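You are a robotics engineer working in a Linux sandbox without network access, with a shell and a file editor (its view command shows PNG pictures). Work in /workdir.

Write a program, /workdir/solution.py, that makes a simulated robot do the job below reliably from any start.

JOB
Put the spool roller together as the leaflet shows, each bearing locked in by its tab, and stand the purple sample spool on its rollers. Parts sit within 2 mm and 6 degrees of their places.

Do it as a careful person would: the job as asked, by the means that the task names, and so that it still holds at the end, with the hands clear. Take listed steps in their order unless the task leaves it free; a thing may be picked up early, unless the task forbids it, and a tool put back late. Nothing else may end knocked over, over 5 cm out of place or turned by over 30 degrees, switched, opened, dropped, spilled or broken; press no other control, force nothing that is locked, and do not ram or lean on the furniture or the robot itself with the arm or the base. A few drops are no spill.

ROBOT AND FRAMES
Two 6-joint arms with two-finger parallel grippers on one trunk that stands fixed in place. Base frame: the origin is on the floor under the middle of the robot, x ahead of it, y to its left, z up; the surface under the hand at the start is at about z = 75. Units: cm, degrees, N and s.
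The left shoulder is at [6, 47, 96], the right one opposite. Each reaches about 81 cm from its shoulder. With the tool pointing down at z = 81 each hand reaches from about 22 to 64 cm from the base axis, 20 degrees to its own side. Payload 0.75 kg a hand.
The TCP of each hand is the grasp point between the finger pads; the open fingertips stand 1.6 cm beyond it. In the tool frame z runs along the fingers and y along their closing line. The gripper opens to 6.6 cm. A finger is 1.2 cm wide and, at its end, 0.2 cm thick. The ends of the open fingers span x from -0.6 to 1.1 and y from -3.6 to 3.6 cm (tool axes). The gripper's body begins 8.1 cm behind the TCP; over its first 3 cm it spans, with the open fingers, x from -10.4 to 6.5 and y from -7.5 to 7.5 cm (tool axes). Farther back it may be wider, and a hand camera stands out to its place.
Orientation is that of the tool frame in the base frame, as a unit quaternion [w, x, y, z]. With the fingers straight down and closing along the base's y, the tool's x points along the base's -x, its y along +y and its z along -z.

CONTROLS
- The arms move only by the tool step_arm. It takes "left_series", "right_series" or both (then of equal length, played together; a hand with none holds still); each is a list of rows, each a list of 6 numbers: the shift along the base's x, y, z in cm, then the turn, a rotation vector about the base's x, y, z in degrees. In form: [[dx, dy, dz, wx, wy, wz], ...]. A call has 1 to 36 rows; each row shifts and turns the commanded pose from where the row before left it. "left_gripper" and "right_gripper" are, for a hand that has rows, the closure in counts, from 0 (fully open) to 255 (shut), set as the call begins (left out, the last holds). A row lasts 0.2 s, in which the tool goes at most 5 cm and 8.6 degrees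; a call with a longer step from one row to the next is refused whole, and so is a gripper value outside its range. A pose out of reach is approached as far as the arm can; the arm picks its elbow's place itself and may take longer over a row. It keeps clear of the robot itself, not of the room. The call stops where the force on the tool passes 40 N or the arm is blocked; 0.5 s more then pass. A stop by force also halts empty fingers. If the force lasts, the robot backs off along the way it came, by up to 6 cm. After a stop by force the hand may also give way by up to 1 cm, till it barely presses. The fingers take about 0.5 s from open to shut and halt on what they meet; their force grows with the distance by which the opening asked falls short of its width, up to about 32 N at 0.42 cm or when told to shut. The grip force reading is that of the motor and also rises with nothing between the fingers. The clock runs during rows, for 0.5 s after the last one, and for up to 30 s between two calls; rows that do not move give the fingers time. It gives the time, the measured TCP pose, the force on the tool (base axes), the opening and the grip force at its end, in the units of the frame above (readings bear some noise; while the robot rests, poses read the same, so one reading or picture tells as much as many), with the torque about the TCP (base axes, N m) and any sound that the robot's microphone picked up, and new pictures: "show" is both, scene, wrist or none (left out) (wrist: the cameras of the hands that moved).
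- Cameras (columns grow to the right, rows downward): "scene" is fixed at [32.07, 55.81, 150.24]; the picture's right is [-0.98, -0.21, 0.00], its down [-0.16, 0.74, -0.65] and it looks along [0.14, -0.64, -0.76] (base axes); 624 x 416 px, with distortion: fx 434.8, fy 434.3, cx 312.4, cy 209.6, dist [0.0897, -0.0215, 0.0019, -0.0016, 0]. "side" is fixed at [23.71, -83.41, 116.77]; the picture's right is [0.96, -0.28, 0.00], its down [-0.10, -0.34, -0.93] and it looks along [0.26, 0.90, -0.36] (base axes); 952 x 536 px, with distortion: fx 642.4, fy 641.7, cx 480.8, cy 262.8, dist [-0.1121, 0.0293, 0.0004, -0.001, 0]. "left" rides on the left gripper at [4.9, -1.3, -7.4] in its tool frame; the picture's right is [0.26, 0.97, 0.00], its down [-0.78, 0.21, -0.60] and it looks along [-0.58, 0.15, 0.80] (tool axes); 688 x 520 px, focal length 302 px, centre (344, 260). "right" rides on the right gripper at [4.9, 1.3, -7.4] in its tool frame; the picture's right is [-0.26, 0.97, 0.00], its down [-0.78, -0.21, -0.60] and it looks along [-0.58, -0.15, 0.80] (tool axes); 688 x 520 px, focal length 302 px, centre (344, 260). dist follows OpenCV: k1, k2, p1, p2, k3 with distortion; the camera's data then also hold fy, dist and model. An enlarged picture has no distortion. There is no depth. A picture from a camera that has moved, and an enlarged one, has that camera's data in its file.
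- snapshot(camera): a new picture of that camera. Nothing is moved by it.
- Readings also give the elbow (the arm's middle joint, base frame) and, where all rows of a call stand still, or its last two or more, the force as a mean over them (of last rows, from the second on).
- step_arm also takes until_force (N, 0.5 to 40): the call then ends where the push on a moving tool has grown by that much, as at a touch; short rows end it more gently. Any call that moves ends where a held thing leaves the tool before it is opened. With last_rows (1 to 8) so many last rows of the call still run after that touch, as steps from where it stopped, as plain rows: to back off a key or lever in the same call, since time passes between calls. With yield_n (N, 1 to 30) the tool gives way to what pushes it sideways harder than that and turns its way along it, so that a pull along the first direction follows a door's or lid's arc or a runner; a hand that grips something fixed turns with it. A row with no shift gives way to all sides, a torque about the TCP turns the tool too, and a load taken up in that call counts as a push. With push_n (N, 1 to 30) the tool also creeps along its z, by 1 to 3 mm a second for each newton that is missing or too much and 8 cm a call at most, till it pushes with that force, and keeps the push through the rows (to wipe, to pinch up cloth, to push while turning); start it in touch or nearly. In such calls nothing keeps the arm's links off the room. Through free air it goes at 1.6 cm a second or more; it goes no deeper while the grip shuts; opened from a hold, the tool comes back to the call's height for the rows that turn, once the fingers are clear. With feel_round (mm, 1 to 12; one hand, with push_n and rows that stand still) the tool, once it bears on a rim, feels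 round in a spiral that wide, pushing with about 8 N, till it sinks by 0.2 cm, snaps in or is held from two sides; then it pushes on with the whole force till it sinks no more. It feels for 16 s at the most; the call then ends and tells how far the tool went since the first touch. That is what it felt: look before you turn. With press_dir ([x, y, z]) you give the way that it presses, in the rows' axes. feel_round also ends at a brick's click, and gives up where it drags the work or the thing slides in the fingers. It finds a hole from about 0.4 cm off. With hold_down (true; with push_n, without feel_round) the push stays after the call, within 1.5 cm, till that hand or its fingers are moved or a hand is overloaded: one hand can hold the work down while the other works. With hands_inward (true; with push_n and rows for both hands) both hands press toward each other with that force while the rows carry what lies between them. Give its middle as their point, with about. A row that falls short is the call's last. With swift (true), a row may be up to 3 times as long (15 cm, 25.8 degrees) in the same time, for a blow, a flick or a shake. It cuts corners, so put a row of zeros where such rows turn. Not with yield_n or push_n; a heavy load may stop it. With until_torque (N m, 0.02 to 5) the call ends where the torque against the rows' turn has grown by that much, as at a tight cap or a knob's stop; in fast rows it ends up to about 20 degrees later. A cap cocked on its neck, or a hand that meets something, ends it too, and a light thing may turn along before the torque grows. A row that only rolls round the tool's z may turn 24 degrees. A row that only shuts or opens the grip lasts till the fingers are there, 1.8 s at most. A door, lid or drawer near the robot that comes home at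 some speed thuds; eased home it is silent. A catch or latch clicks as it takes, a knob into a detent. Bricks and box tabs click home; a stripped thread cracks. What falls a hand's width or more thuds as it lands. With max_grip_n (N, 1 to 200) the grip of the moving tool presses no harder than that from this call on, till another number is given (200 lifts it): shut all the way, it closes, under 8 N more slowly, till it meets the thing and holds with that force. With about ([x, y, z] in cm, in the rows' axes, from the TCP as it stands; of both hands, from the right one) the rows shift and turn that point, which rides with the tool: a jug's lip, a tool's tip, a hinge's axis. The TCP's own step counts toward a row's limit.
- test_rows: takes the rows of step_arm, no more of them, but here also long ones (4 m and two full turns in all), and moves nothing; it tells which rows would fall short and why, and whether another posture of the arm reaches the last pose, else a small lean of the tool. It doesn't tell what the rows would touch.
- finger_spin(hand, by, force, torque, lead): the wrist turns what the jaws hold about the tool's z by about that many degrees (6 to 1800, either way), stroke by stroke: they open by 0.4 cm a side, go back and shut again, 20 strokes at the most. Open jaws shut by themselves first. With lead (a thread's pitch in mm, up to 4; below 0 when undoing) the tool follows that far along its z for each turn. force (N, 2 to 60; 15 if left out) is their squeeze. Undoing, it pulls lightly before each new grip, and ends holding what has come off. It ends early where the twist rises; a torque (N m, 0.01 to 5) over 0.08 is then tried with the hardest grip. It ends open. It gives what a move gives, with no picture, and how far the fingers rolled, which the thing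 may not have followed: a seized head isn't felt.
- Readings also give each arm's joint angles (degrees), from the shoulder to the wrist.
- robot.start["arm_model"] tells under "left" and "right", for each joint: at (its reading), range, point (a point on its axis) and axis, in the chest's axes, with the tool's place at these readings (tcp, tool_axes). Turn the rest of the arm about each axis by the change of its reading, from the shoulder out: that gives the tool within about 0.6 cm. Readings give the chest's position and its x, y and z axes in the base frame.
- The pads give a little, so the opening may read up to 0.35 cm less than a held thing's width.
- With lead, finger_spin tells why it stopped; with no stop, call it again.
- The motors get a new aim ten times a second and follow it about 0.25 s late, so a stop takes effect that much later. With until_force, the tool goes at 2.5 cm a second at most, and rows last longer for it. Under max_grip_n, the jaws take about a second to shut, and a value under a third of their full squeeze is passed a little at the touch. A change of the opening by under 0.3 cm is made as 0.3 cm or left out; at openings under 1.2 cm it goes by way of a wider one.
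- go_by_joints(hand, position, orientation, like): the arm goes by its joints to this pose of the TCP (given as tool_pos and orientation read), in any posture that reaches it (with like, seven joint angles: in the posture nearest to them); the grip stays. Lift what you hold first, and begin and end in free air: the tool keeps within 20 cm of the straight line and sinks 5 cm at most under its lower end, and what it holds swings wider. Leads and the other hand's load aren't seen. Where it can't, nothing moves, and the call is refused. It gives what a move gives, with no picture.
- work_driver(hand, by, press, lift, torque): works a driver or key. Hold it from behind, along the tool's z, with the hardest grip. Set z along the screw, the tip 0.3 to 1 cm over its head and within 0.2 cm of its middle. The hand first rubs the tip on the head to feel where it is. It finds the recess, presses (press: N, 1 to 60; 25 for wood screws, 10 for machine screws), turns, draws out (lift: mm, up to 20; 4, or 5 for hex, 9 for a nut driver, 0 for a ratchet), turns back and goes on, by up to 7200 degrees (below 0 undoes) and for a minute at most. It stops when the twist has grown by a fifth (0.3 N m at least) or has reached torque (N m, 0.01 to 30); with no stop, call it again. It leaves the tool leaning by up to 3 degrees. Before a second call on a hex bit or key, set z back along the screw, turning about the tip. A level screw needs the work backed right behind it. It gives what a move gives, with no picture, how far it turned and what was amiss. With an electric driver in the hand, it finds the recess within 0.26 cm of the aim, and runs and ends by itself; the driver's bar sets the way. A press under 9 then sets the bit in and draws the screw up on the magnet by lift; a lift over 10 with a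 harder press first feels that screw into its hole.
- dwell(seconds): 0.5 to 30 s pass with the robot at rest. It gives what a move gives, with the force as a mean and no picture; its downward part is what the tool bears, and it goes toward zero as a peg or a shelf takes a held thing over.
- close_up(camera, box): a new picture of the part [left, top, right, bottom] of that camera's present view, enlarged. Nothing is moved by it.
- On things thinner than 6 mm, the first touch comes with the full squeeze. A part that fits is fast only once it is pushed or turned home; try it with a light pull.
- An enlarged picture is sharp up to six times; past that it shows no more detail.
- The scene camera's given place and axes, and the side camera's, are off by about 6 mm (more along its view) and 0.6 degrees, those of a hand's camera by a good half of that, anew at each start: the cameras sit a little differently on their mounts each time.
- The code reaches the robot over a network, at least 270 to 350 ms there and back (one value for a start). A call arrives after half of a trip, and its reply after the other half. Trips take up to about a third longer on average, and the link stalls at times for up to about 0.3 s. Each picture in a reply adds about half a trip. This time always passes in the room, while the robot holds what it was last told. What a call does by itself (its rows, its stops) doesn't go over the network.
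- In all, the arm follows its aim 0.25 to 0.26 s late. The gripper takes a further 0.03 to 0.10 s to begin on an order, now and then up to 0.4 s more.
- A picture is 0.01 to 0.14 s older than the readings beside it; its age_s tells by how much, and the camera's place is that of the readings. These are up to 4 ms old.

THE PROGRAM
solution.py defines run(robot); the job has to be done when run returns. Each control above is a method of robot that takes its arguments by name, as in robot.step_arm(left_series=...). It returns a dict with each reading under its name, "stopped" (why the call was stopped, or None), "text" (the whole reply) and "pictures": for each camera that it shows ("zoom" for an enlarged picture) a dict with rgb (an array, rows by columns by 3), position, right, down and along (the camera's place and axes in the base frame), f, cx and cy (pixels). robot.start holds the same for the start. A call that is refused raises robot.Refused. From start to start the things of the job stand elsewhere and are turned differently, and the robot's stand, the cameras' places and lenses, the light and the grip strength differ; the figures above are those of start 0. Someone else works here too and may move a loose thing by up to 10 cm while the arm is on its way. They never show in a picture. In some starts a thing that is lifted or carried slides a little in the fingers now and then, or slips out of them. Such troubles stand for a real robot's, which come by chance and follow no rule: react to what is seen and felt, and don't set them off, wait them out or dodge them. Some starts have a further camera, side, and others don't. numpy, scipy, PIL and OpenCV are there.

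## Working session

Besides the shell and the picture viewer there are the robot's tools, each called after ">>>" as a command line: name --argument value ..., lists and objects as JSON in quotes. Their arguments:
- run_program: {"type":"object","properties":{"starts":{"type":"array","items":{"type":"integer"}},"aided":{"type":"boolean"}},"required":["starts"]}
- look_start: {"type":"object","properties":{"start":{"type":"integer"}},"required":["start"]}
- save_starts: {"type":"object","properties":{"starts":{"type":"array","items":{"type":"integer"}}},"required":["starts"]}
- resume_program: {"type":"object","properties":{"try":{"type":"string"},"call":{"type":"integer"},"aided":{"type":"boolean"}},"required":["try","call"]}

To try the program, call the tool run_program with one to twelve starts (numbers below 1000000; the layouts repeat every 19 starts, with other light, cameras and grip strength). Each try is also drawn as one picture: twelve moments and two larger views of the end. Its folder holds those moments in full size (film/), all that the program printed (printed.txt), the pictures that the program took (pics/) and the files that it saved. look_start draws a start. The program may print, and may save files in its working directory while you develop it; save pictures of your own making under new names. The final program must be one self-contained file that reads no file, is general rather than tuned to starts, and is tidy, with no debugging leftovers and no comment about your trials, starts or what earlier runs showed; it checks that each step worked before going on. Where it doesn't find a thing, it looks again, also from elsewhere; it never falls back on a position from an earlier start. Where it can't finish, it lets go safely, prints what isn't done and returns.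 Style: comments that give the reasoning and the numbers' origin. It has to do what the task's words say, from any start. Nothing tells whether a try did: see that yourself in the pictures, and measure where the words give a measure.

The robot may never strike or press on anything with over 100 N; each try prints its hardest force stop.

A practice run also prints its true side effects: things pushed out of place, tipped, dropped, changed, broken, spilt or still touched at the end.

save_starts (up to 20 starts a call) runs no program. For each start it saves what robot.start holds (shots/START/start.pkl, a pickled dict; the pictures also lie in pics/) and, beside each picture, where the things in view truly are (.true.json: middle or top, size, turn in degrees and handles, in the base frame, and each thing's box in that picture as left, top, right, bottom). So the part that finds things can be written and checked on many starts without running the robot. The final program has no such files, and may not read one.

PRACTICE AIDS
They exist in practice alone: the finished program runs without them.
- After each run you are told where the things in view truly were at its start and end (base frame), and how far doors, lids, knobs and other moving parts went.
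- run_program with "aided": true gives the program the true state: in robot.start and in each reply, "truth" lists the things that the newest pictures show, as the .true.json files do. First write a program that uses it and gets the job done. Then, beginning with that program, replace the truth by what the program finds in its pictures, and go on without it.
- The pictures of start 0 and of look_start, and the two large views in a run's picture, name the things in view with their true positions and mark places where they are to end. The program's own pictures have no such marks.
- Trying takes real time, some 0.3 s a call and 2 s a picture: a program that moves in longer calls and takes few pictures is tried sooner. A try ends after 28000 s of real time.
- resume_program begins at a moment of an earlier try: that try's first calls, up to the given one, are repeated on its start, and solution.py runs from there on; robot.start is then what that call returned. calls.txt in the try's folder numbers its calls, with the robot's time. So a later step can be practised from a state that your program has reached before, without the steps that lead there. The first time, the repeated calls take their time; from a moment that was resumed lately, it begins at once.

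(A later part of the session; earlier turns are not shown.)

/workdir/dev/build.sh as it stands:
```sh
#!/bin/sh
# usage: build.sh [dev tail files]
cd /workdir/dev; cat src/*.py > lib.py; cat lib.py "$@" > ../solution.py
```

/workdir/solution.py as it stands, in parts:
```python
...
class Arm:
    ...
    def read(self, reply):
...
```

```bash
cd /workdir/dev; cat e30.py; echo ------; cat dev.py; echo ------; cat full.py; echo; grep -n "BEARING_Y\|CRADLE_Y" src/20_shapes.py | head; grep -l "does not go home" ../runs/*/printed.txt ../runs/*/log.txt 2>/dev/null | sed 's/.*runs.//; s/\/.*//' | sort -u | tr '\n' ' '
```

```text
def run(robot):
    t=robot.start['t']
    if t<5:
        b=Job(Proxy(robot))
    else:
        path={1654:'058_start259/cp_740.pkl',1754:'058_start250/cp_765.pkl',1882:'058_start250/cp_826.pkl'}
        key,p=min(path.items(),key=lambda p:abs(p[0]-t))
        b=restore(Job,Proxy(robot),'/workdir/runs/'+p)
        if key==1654:
            a=b.right; a.read(robot.start); a.take_aim()
            th=b.all(SPOOL)[0]; th.tried=[np.eye(4)]
    finish(b,b.work)
------
# ---- dev helpers
import traceback,os,sys
class Proxy:
    def __init__(s,robot): s.r=robot; s.start=robot.start; s.Refused=robot.Refused; s.n=0; s.t=0; s.pics=0
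    def __getattr__(s,k):
        f=getattr(s.r,k)
        def g(**a):
            s.n+=1; r=f(**a); s.t=r.get('t',s.t); s.pics+=k in('snapshot','close_up')
            snd=[l for l in r.get('text','').split('\n') if any(w in l.lower() for w in ('click','sound','hear','thud','snap'))]
            if snd and k=='step_arm': print('   SOUND',s.n,snd)
            if r.get('stopped'): print('   STOPPED',s.n,r['stopped'])
            for l in r.get('text','').split('\n'):
                if 'out of reach' in l: print('   SHORT',s.n,l[:170])
            return r
        return g
KINDS={k.name:k for k in PARTS}
NP=[0]; LAST={}; JOB=[]
def keep(name,pic,items=(),others=(),raw=False):
    NP[0]+=1; n=f'p{NP[0]:03d}_{name}'
    cv2.imwrite(n+'.jpg',draw(pic,items,others),[1,85])
    if raw: cv2.imwrite(n+'.png',pic.rgb[:,:,::-1]); pickle.dump(dict(f=pic.f,cx=pic.centre[0],cy=pic.centre[1],camera=pic.camera,fingers=[T for _,T in pic.fingers],T=[T for _,T in items]),open(n+'.pkl','wb'))
    return n
def places(b): return [b.foot]+[p for g in b.groups for p in g]
def checkpoint(b,name=''):
    ix=lambda t: b.things.index(t) if t in b.things else None
    pickle.dump(dict(n=b.robot.n,arms=[dict(errors=a.errors,aim=a.aim,sag=a.sag,esag=a.empty_sag,drawn=a.drawn_mount,skew=a.skew,held=ix(a.held),hold=a.hold,grasp=a.grasp and tuple(a.grasp),q=a.q,gap=a.gap) for a in b.arms],
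        things=[(t.kind.name,t.T,t.seat) for t in b.things],trays=b.trays,places=[ix(p.thing) for p in places(b)]),open(f'cp_{b.robot.n}.pkl','wb'))
    print('== CP',b.robot.n,name,'t %.0f cpu %.0f pics %d'%(b.robot.t,time.process_time(),b.robot.pics))
def restore(cls,robot,path):
    d=pickle.load(open(path,'rb')); robot.n=d['n']
    pics={a:dict(right=(1,0,0),down=(0,1,0),along=(0,0,1),position=(0,0,0)) for a in('left','right')}
    st=dict(robot.start,pictures=pics)
    for a,s in zip(('left','right'),d['arms']):
        for k,v in (('_orientation',(0,0,1,0)),('_tool_pos',(35,0,100)),('_finger_gap',s.get('gap',OPEN)),('_contact_force',(0,0,0))): st.setdefault(a+k,v)
    robot.start=st; b=cls(robot)
    b.things=[Thing(KINDS[k],T) for k,T,c in d['things']]; b.trays=d['trays']
    b.walls+=[(c,pose(at=(max(tray[0, 3] for tray in b.trays), b.trays[1][1,3], 0))) for c in CLUTTER]
    for t,x in zip(b.things,d['things']): t.seat=x[2]
    for p,i in zip(places(b),d.get('places',[])):
        if i is not None:
            p.thing=b.things[i]
    for a,s in zip(b.arms,d['arms']):
        a.drawn_mount=s['drawn']; a.skew=s.get('skew',np.zeros(3)); a.set_errors(s['errors']); a.aim=s['aim']; a.sag=s['sag']; a.empty_sag=s.get('esag',s['sag']); a.hold=s['hold']; a.held=None if s['held'] is None else b.things[s['held']]; a.q=s['q']
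        a.grasp=s.get('grasp') and Grasp(*s['grasp'])
    return b
def wrap(cls,name,after=None,before=None):
    f=getattr(cls,name)
    def g(self,*a,**k):
        if before: before(self,*a,**k)
        try: r=f(self,*a,**k)
        except Failed:
            if after and name in('see_hold','inspect'): after(self,'FAIL',*a,**k)
            raise
        if after: after(self,r,*a,**k)
        return r
    setattr(cls,name,g)
def _bf(pic,r,kind,starts,cov,others):
    if len(starts)==28: LAST['alt']=(round(r[2],2),round(pic.merit(kind,r,others),2)); return
    LAST['alt']=''; LAST.update(prev=LAST.get('share',0),pic=pic,kind=kind,shape=kind.shape,T=r[0],share=r[2],others=others,start=starts[-1])
wrap(Picture,'best_fit',_bf)
def last(name,raw=False):
    L=LAST; return 'sp %.2f sh %.2f vw %.2f col %.2f '%(L['pic'].spill(L['kind'],L['T'],L['others']),L['share'],L['pic'].in_view(L['shape'],L['T'],L['others']),L['pic'].coloured(L['kind'],L['T'],L['others']))+keep(name,L['pic'],[(L['shape'],L['T'])],L['others'],raw)
lean=lambda T: round(angle(T[:3,2],-UP))
wrap(Bench,'recognise',lambda b,r,arm,kind,*a: print('  recognise',arm.name,kind.name,'YES' if r else 'no',carry(LAST['T'],kind.shape.centre),last('rec_'+kind.name+('_y' if r else '_n'))))
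wrap(Bench,'scan',lambda b,r,arm,target,*a,**k: print('  scan',arm.name,target,'t %.0f cpu %.0f'%(b.robot.t,time.process_time()),[k.name for k in b.missing()]))
wrap(Calibration,'solve',lambda c,r: print('  cal',c.views[-1][0].name,c.views[-1][2],'mis %.1f max %.1f'%(r[-1],r.max())))
wrap(Bench,'view',lambda b,r,arm,target,way,d: r or print('  no view',arm.name,target,way,d))
wrap(Bench,'look',lambda b,r,arm,thing,reach,picture=None: (picture is None) and print('  look',thing.kind.name,r,thing.centre,apart(thing.T,LAST['was']),last('look_'+thing.kind.name)),lambda b,arm,thing,*a: LAST.update(was=thing.T))
wrap(Bench,'find_again',None,lambda b,t: print('  FIND AGAIN',t.kind.name,t.centre))
wrap(Hands,'take',lambda b,r,p: print('  took gap %.2f'%p.arm.gap,'miss',apart(inv(p.arm.hold),p.grasp.pose)),lambda b,p: print(' take',b.robot.n,p.arm.name,p.thing.kind.name,'cost %.1f w %.2f gap %.2f lean'%(p.cost,p.grasp.width,p.grasp.gap),lean(p.thing.T@p.grasp.pose),p.thing.centre))
wrap(Hands,'see_hold',lambda b,r,arm: print('  hold',b.robot.n,r,apart(arm.hold,LAST['hold']),'raw',apart(inv(arm.tool)@LAST['T'],LAST['hold']),'lean',lean(arm.tool),LAST['alt'],last('hold')),lambda b,arm: LAST.update(hold=arm.hold))
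wrap(Hands,'drag',lambda b,r,base,goal: print('  dragged',base.centre,heading(base.T)),lambda b,base,goal: print(' drag',b.robot.n,base.centre,heading(base.T)))
wrap(Hands,'put_down',None,lambda b,arm,spots: print(' put_down',b.robot.n,arm.held.kind.name,spots[0][:3,3]))
wrap(Job,'see_assembly',lambda b,r,arm,*a: print('  assembly',b.robot.n,arm.name,bool(r),apart(b.base.T,LAST['base']),'z %.2f'%b.base.T[2,3],'whole %.2f'%LAST['prev'],last('asm')),lambda b,*a: LAST.update(base=b.base.T))
def _full(b,arm,place): return apart(inv(b.base.T@place.T)@arm.tool@arm.hold,np.eye(4))
CUR={}
wrap(Arm,'take_aim',None,lambda a: print('  take_aim',a.robot.n,a.name,'q',a.q,'slack',a.aim-a.q-a.droop(a.q),'sag',a.sag))
wrap(Arm,'grip',lambda a,r,gap: gap==0 and print('  shut %.2f'%a.gap))
wrap(Job,'seat',None,lambda b,*a: print('  seat',b.robot.n))
for _n in ('centre_in','end_in','tilt_in','cradle','corner_in'): wrap(Job,_n,lambda b,*a: CUR.clear(),(lambda n: lambda b,arm,place: (CUR.update(b=b,place=place),print(' ',n,b.robot.n)))(_n))
def _after(tag): return lambda arm,*a,**k: CUR and arm.held and print('    ',tag,arm.robot.n,_full(CUR['b'],arm,CUR['place']),'F',np.round(arm.force,1))
wrap(Arm,'glide',_after('glide')); wrap(Arm,'press',_after('press')); wrap(Job,'lean_on',lambda b,r,arm,*a: _after('lean ')(arm))
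wrap(Job,'recover',None,lambda b,n: (CUR.clear(),print('  recover',b.robot.n,[(round(a.gap,2),apart(inv(LAST['G'])@a.tool,np.eye(4))) for a in b.arms if a is LAST.get('taker')])))
wrap(Hands,'take',None,lambda b,p: LAST.update(G=p.thing.T@p.grasp.pose,taker=p.arm))
def _col(pic,r,kind,T,others=(),unseen=0.0):
    if unseen and sys._getframe(2).f_code.co_name=='take': print('  last look %.2f'%r,keep('lastlook',pic,[(kind.shape,T)],others))
wrap(Picture,'coloured',_col)
wrap(Job,'sits',lambda b,r,arm,place: print('  sits',b.robot.n,arm.name,place.kind.name,r,apart(inv(b.base.T@place.T)@LAST['T'],np.eye(4)),'out %.2f'%place.out if place.kind is BEARING else '',last('sits')))
_push=push
def push(ps,step,force):
    r=_push(ps,step,force); print('     push',step,force,'-> %.2f'%r,*[p.tip for p in ps],*[np.round(p.arm.force,1) for p in ps]); return r
wrap(Job,'next_step',lambda b,r: checkpoint(b,r and (r.__name__ if not hasattr(r,'func') else r.func.__name__+' '+(r.args[-1] if r.func.__name__=='inspect' else r.args[0][0]).kind.name)))
def finish(b,f):
    try: f()
    except BaseException: print(traceback.format_exc())
    NF[0]=-99; b.leave(); print('undone',dict(b.undone()))
    print('END t %.0f cpu %.0f calls %d pics %d'%(b.robot.t,time.process_time(),b.robot.n,b.robot.pics),'built',len(b.built()))
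NF=[0]
def _abort(b,n):
    NF[0]+=1
    if NF[0]>0 and (NF[0]>9 or n>6 or b.robot.t>4300): raise KeyboardInterrupt('dev abort')
wrap(Job,'recover',None,_abort)
_p2=print
def print(*a):
    _p2(*a)
    if a and a[0] in ('Trying again:','While drawing back:') and not isinstance(a[1],(Failed,Stopped)): _p2(traceback.format_exc())
wrap(Job,'straight_in',lambda b,r,arm,place: place.kind is GUIDE and CUR.clear(),lambda b,arm,place: (CUR.update(b=b,place=place),print('  straight_in',b.robot.n)))
def _lg(b,arm):
    if arm.held.kind is SPOOL and arm.held.centre[2]>0: CUR.update(b=b,place=b.places[-1]) if b.base else None
wrap(Hands,'let_go',lambda b,r,arm: CUR.clear(),_lg)
wrap(Arm,'grip',lambda a,r,gap: _after('open ')(a))
wrap(Arm,'find_skew',lambda a,r: print('  skew',a.name,np.round(a.skew,3).tolist(),np.round(a.drawn_mount[:3,3],3).tolist()))
wrap(Picture,'right_way_round',lambda p,r,*a: print('  ends',r))
------
def run(robot):
    b=Job(Proxy(robot))
    finish(b,b.work)

020_start10 022_start78 025_start89 025_start90 025_start91 037_start125 040_start140 042_start159 048_start178 050_start197 050_start199 050_start207 051_start218 054_start228 055_start236 055_start241 055_start243 058_start260 061_start264 
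```

```bash
cd /workdir/runs; for d in 048_start178 050_start197 050_start199 050_start207 051_start218 054_start228 055_start236 055_start241 055_start243 058_start260; do echo "$d: $(cat $d/printed.txt $d/log.txt 2>/dev/null | grep -c 'does not go home')  $(grep -B9 'does not go home' $d/log.txt 2>/dev/null | grep 'sits' | awk '{ if ($0 !~ /out 0.[12]/) print }' | sed 's/ sp .*//' | tr '\n' ';' | cut -c1-330)"; done
```

```text
048_start178: 1  
050_start197: 1  
050_start199: 1  
050_start207: 1  
051_start218: 1    sits 632 right bearing True [ 0.01 -0.96 -0.01 -0.36  0.    0.53] out 0.50;
054_start228: 1    sits 493 right bearing True [-0.02 -0.89 -0.   -0.21 -0.08  1.17] out 0.56;
055_start236: 2    sits 579 right bearing True [ 0.02 -0.96 -0.04 12.69  0.44  1.06] out 0.51;  sits 635 right bearing True [ 0.01 -0.87 -0.05 -0.2   0.    0.61] out 0.61;
055_start241: 5    sits 577 right bearing True [ 0.02 -0.6  -0.02 -0.28 -0.   -0.04] out 0.86;  sits 625 right bearing True [ 0.02 -0.6  -0.02 -0.26 -0.   -0.04] out 0.86;  sits 679 right bearing True [ 0.01 -0.61 -0.02 -0.25  0.   -0.09] out 0.85;  sits 726 right bearing True [ 0.01 -0.61 -0.03 -0.28 -0.   -0.09] out 0.86;  sits 772 right beari
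055_start243: 5    sits 797 right bearing True [-0.03 -0.61 -0.03 -0.18 -0.   -0.09] out 0.86;  sits 850 right bearing True [ 0.   -0.62 -0.03 -0.3  -0.   -0.18] out 0.85;  sits 901 right bearing True [-0.   -0.62 -0.03 -0.25 -0.   -0.16] out 0.85;  sits 948 right bearing True [-0.   -0.61 -0.03 -0.24  0.   -0.11] out 0.86;  sits 990 right beari
058_start260: 1    sits 385 right bearing True [ 0.01 -1.02 -0.03 -0.8  -0.   -3.9 ] out 0.44;
```

```bash
cd /workdir/runs; grep -n "CP \|Trying\|CHAOS\|chaos" 055_start241/log.txt | cut -c1-120 | tail -32; sed -n '/CP 577/,/Trying/p' 055_start241/log.txt | cut -c1-150 | head -50; ls 055_start241/*sits* | tail -5
```

```text
1:== CP 0 get_ready t 0 cpu 1 pics 0
67:== CP 107 place_base t 270 cpu 50 pics 64
78:== CP 133 build_in frame t 329 cpu 52 pics 69
99:== CP 166 build_in frame t 386 cpu 55 pics 76
105:CHAOS drop 182 right frame [43.33 -4.36 80.98]
107:Trying again: chaos: the held thing left the tool
113:== CP 189 build_in frame t 436 cpu 59 pics 81
134:== CP 223 build_in roller t 502 cpu 62 pics 89
143:CHAOS drop 240 right roller [40.02  0.09 82.41]
145:Trying again: chaos: the held thing left the tool
153:== CP 252 build_in roller t 580 cpu 69 pics 98
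173:== CP 290 build_in roller t 670 cpu 72 pics 105
191:== CP 320 build_in bearing t 735 cpu 75 pics 112
201:CHAOS drop 338 right bearing [40.54 -5.19 79.36]
203:Trying again: chaos: the held thing left the tool
273:== CP 412 build_in bearing t 890 cpu 184 pics 183
279:CHAOS drop 425 right bearing [40.23 -5.07 81.31]
281:Trying again: chaos: the held thing left the tool
306:== CP 452 build_in bearing t 1009 cpu 235 pics 207
319:== CP 479 build_in bearing t 1097 cpu 242 pics 214
339:== CP 527 push_home bearing t 1238 cpu 301 pics 225
374:Trying again: a bearing does not go home
376:== CP 579 push_home bearing t 1334 cpu 308 pics 233
407:Trying again: a bearing does not go home
409:== CP 627 push_home bearing t 1416 cpu 317 pics 241
445:Trying again: a bearing does not go home
447:== CP 681 push_home bearing t 1508 cpu 327 pics 249
475:Trying again: a bearing does not go home
477:== CP 728 push_home bearing t 1588 cpu 336 pics 257
505:Trying again: a bearing does not go home
518:== CP 772 push_home bearing t 1655 cpu 345 pics 265
055_start241/p202_sits.jpg
055_start241/p204_sits.jpg
055_start241/p206_sits.jpg
055_start241/p208_sits.jpg
055_start241/p210_sits.jpg
```

View /workdir/runs/055_start241/p210_sits.jpg

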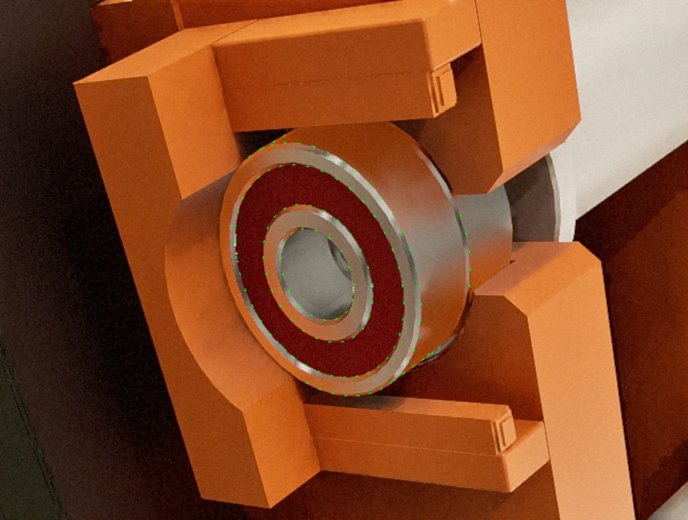

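```bash
cd /workdir/runs; sed -n 200,375p 055_start241/log.txt | grep -v "  recognise\|   push\|  scan" | cut -c1-170 | head -90; diff <(sed -n '/def sits/,/def inspect/p' ../dev/src_bak15/90_job.py) <(sed -n '/def sits/,/def inspect/p' ../dev/src/90_job.py) | head -30
```

```text
  cradle 335
CHAOS drop 338 right bearing [40.54 -5.19 79.36]
  shut 0.00
Trying again: chaos: the held thing left the tool
  recover 341 [(0.0, array([-15.6 ,   1.6 ,   1.24,   0.36,  -0.48,  -0.41]))]
  FIND AGAIN bearing [40.73 -5.1  77.4 ]
  FOUND bearing [39.07  2.36 77.19] up [0.11 0.84 0.54] yaw -8
== CP 412 build_in bearing t 890 cpu 184 pics 183
  look bearing True [ 48.32 -17.62  76.49] [-0.06 -0.03 -0.   -0.06 -0.01 -0.55] sp 0.00 sh 0.58 vw 1.00 col 1.00 p135_look_bearing
 take 415 right bearing cost 4.0 w 2.20 gap 3.10 lean 25 [ 48.32 -17.62  76.49]
  last look 1.00 p136_lastlook
  shut 2.07
  took gap 2.07 miss [ 0.    0.09 -0.   -0.15  0.   -0.  ]
CHAOS drop 425 right bearing [40.23 -5.07 81.31]
  shut 0.00
Trying again: chaos: the held thing left the tool
  recover 428 [(0.0, array([-15.75,   5.98,  -0.86,   3.88,   0.29,   8.63]))]
  FIND AGAIN bearing [40.28 -4.94 77.4 ]
  FOUND bearing [42.91  2.47 77.53] up [0.   0.5  0.87] yaw -10
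== CP 452 build_in bearing t 1009 cpu 235 pics 207
  look bearing True [47.16 19.56 76.49] [-0.01 -0.05 -0.01 -0.   -0.    0.61] sp 0.00 sh 0.62 vw 0.96 col 1.00 p156_look_bearing
 take 457 left bearing cost 4.1 w 2.20 gap 3.10 lean 25 [47.16 19.56 76.49]
  last look 1.00 p157_lastlook
  shut 2.07
  took gap 2.07 miss [ 0.    0.02 -0.04  0.21  0.    0.  ]
  hold 468 True [-0.05  0.    0.02 -0.04  0.46 -0.1 ] raw [-0.09  0.01  0.09 -0.05  0.48 -0.1 ] lean 25  sp 0.37 sh 0.80 vw 0.89 col 1.00 p158_hold
  assembly 469 left True [ 0.02 -0.02  0.01  0.32 -0.1  -0.49] z 74.99 whole 0.86 sp 0.00 sh 0.91 vw 0.67 col 1.00 p159_asm
  cradle 469
     glide 472 [ 0.04  0.    0.5  -0.05 -0.05  0.13] F [-2.3  2.7  0.5]
     lean  473 [-0.13  0.02 -0.02 -0.41 -0.04  0.22] F [ 0.9 -1.1  1.7]
  assembly 478 left True [-0.02 -0.03  0.02 -0.1   0.04  0.06] z 75.01 whole 0.86 sp 0.10 sh 0.93 vw 0.80 col 1.00 p160_asm
  sits 479 left bearing True [-0.02  0.12  0.   -0.57  0.   -0.05] out 1.56 sp 0.58 sh 0.87 vw 0.91 col 1.00 p161_sits
== CP 479 build_in bearing t 1097 cpu 242 pics 214
  look bearing True [42.22 19.59 76.49] [ 0.08 -0.07 -0.   -0.01  0.    0.19] sp 0.00 sh 0.65 vw 0.97 col 1.00 p162_look_bearing
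 take 482 left bearing cost 5.0 w 0.70 gap 1.60 lean 0 [42.22 19.59 76.49]
  last look 1.00 p163_lastlook
  shut 0.62
  took gap 0.62 miss [ 0.02 -0.    0.03 -0.   -0.06  0.  ]
 put_down 491 bearing [53.15 -0.11 76.1 ]
  hold 494 True [ 0.04  0.01  0.03 -1.39  0.31  0.29] raw [ 0.05  0.   -0.   -1.4   0.41  0.29] lean 24 (np.float64(0.79), np.float64(0.79)) sp 0.00 sh 0.75 vw 0.11 col 0
  look bearing True [53.56 -0.66 76.08] [ 0.36 -0.44  0.05  0.28  0.11 -0.92] sp 0.00 sh 0.59 vw 1.00 col 1.00 p165_look_bearing
 take 506 right bearing cost 6.6 w 2.20 gap 3.10 lean 27 [53.56 -0.66 76.08]
  last look 1.00 p166_lastlook
  shut 2.07
  took gap 2.07 miss [ 0.01 -0.01 -0.03  0.15 -0.    0.03]
  hold 516 True [ 0.04 -0.02  0.04  0.23  0.49  0.47] raw [ 0.04 -0.02  0.04  0.23  0.49  0.47] lean 25  sp 0.43 sh 0.82 vw 0.91 col 1.00 p167_hold
  assembly 517 right True [ 0.02  0.05 -0.02 -0.31  0.08  0.49] z 74.99 whole 0.82 sp 0.08 sh 0.89 vw 0.58 col 0.78 p168_asm
  cradle 517
     glide 520 [-0.05  0.01  0.56 -0.17  0.12 -0.25] F [-3.7 -3.7 -0.3]
     lean  521 [ 0.    0.    0.03 -0.03 -0.05 -0.2 ] F [-2.2 -2.3  0.7]
  assembly 526 right True [0.   0.05 0.02 0.41 0.01 0.02] z 75.00 whole 0.85 sp 0.09 sh 0.93 vw 0.83 col 0.91 p169_asm
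  sits 527 right bearing True [ 0.01  0.14  0.   -0.22  0.   -0.27] out 1.58 sp 0.73 sh 0.85 vw 1.00 col 1.00 p170_sits
== CP 527 push_home bearing t 1238 cpu 301 pics 225
  assembly 530 left True [ 0.   -0.16  0.01 -0.22 -0.31 -0.43] z 75.02 whole 0.81 sp 0.28 sh 0.92 vw 0.83 col 0.98 p171_asm
  sits 531 left bearing True [-0.04  0.12  0.02 -0.32  0.   -0.11] out 1.55 sp 0.62 sh 0.86 vw 0.96 col 1.00 p172_sits
  assembly 532 right True [ 0.02  0.15 -0.02  0.05  0.12  0.28] z 75.00 whole 0.82 sp 0.17 sh 0.92 vw 0.82 col 0.87 p173_asm
  sits 533 right bearing True [ 0.03  0.14  0.02 -0.44  0.    0.03] out 1.57 sp 0.73 sh 0.86 vw 1.00 col 1.00 p174_sits
  assembly 574 left True [-0.03 -0.08  0.02  0.07 -0.13 -0.31] z 75.01 whole 0.80 sp 0.26 sh 0.90 vw 0.83 col 1.00 p175_asm
  sits 575 left bearing True [-0.02 -1.32 -0.03 -0.29  0.    0.06] out 0.15 sp 0.74 sh 0.93 vw 0.62 col 1.00 p176_sits
  assembly 576 right True [-0.    0.1  -0.01 -0.05  0.12  0.19] z 75.00 whole 0.82 sp 0.16 sh 0.92 vw 0.81 col 0.87 p177_asm
  sits 577 right bearing True [ 0.02 -0.6  -0.02 -0.28 -0.   -0.04] out 0.86 sp 0.77 sh 0.95 vw 0.79 col 1.00 p178_sits
Trying again: a bearing does not go home
  recover 577 [(6.59, array([ 11.43,  -0.16, -10.89, -28.87,   8.52,  32.82]))]
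38c38,39
<         return True
---
>         # Nothing holds the spool to the 2 mm that are asked, and a picture tells them to about 0.5 mm.
>         return bool(kind is not SPOOL or abs((inv(T0) @ fit[0])[1, 3]) < 0.14)
40c41
<     def inspect(self, arm, place):
---
>     def inspect(self, arm, place, dropped=False):
```

```bash
cd /workdir/dev; ./build.sh; python3 lint.py; awk 'length>120' ../solution.py | wc -l; grep -n -i -E "print\(|open\(|pickle|imwrite|truth|debug|trial|start [0-9]|earlier|TODO" ../solution.py; cp ../solution.py solution_062.py; md5sum ../solution.py; python3 -c "import ast;ast.parse(open('/workdir/solution.py').read())"
```

```text
undefined set()
attrs set()
unused ['run'] []
0
2678:                print('Trying again:', trouble)
2693:                print('While drawing back:', trouble)
2706:        print('Not in place:', ', '.join(f'{count} x {name}' for name, count in job.undone().items()))
2708:        print('The spool roller is put together, and the spool stands on its rollers.')
0911bd1df8f167e38d4fab2c2b8cc5b4  ../solution.py
```

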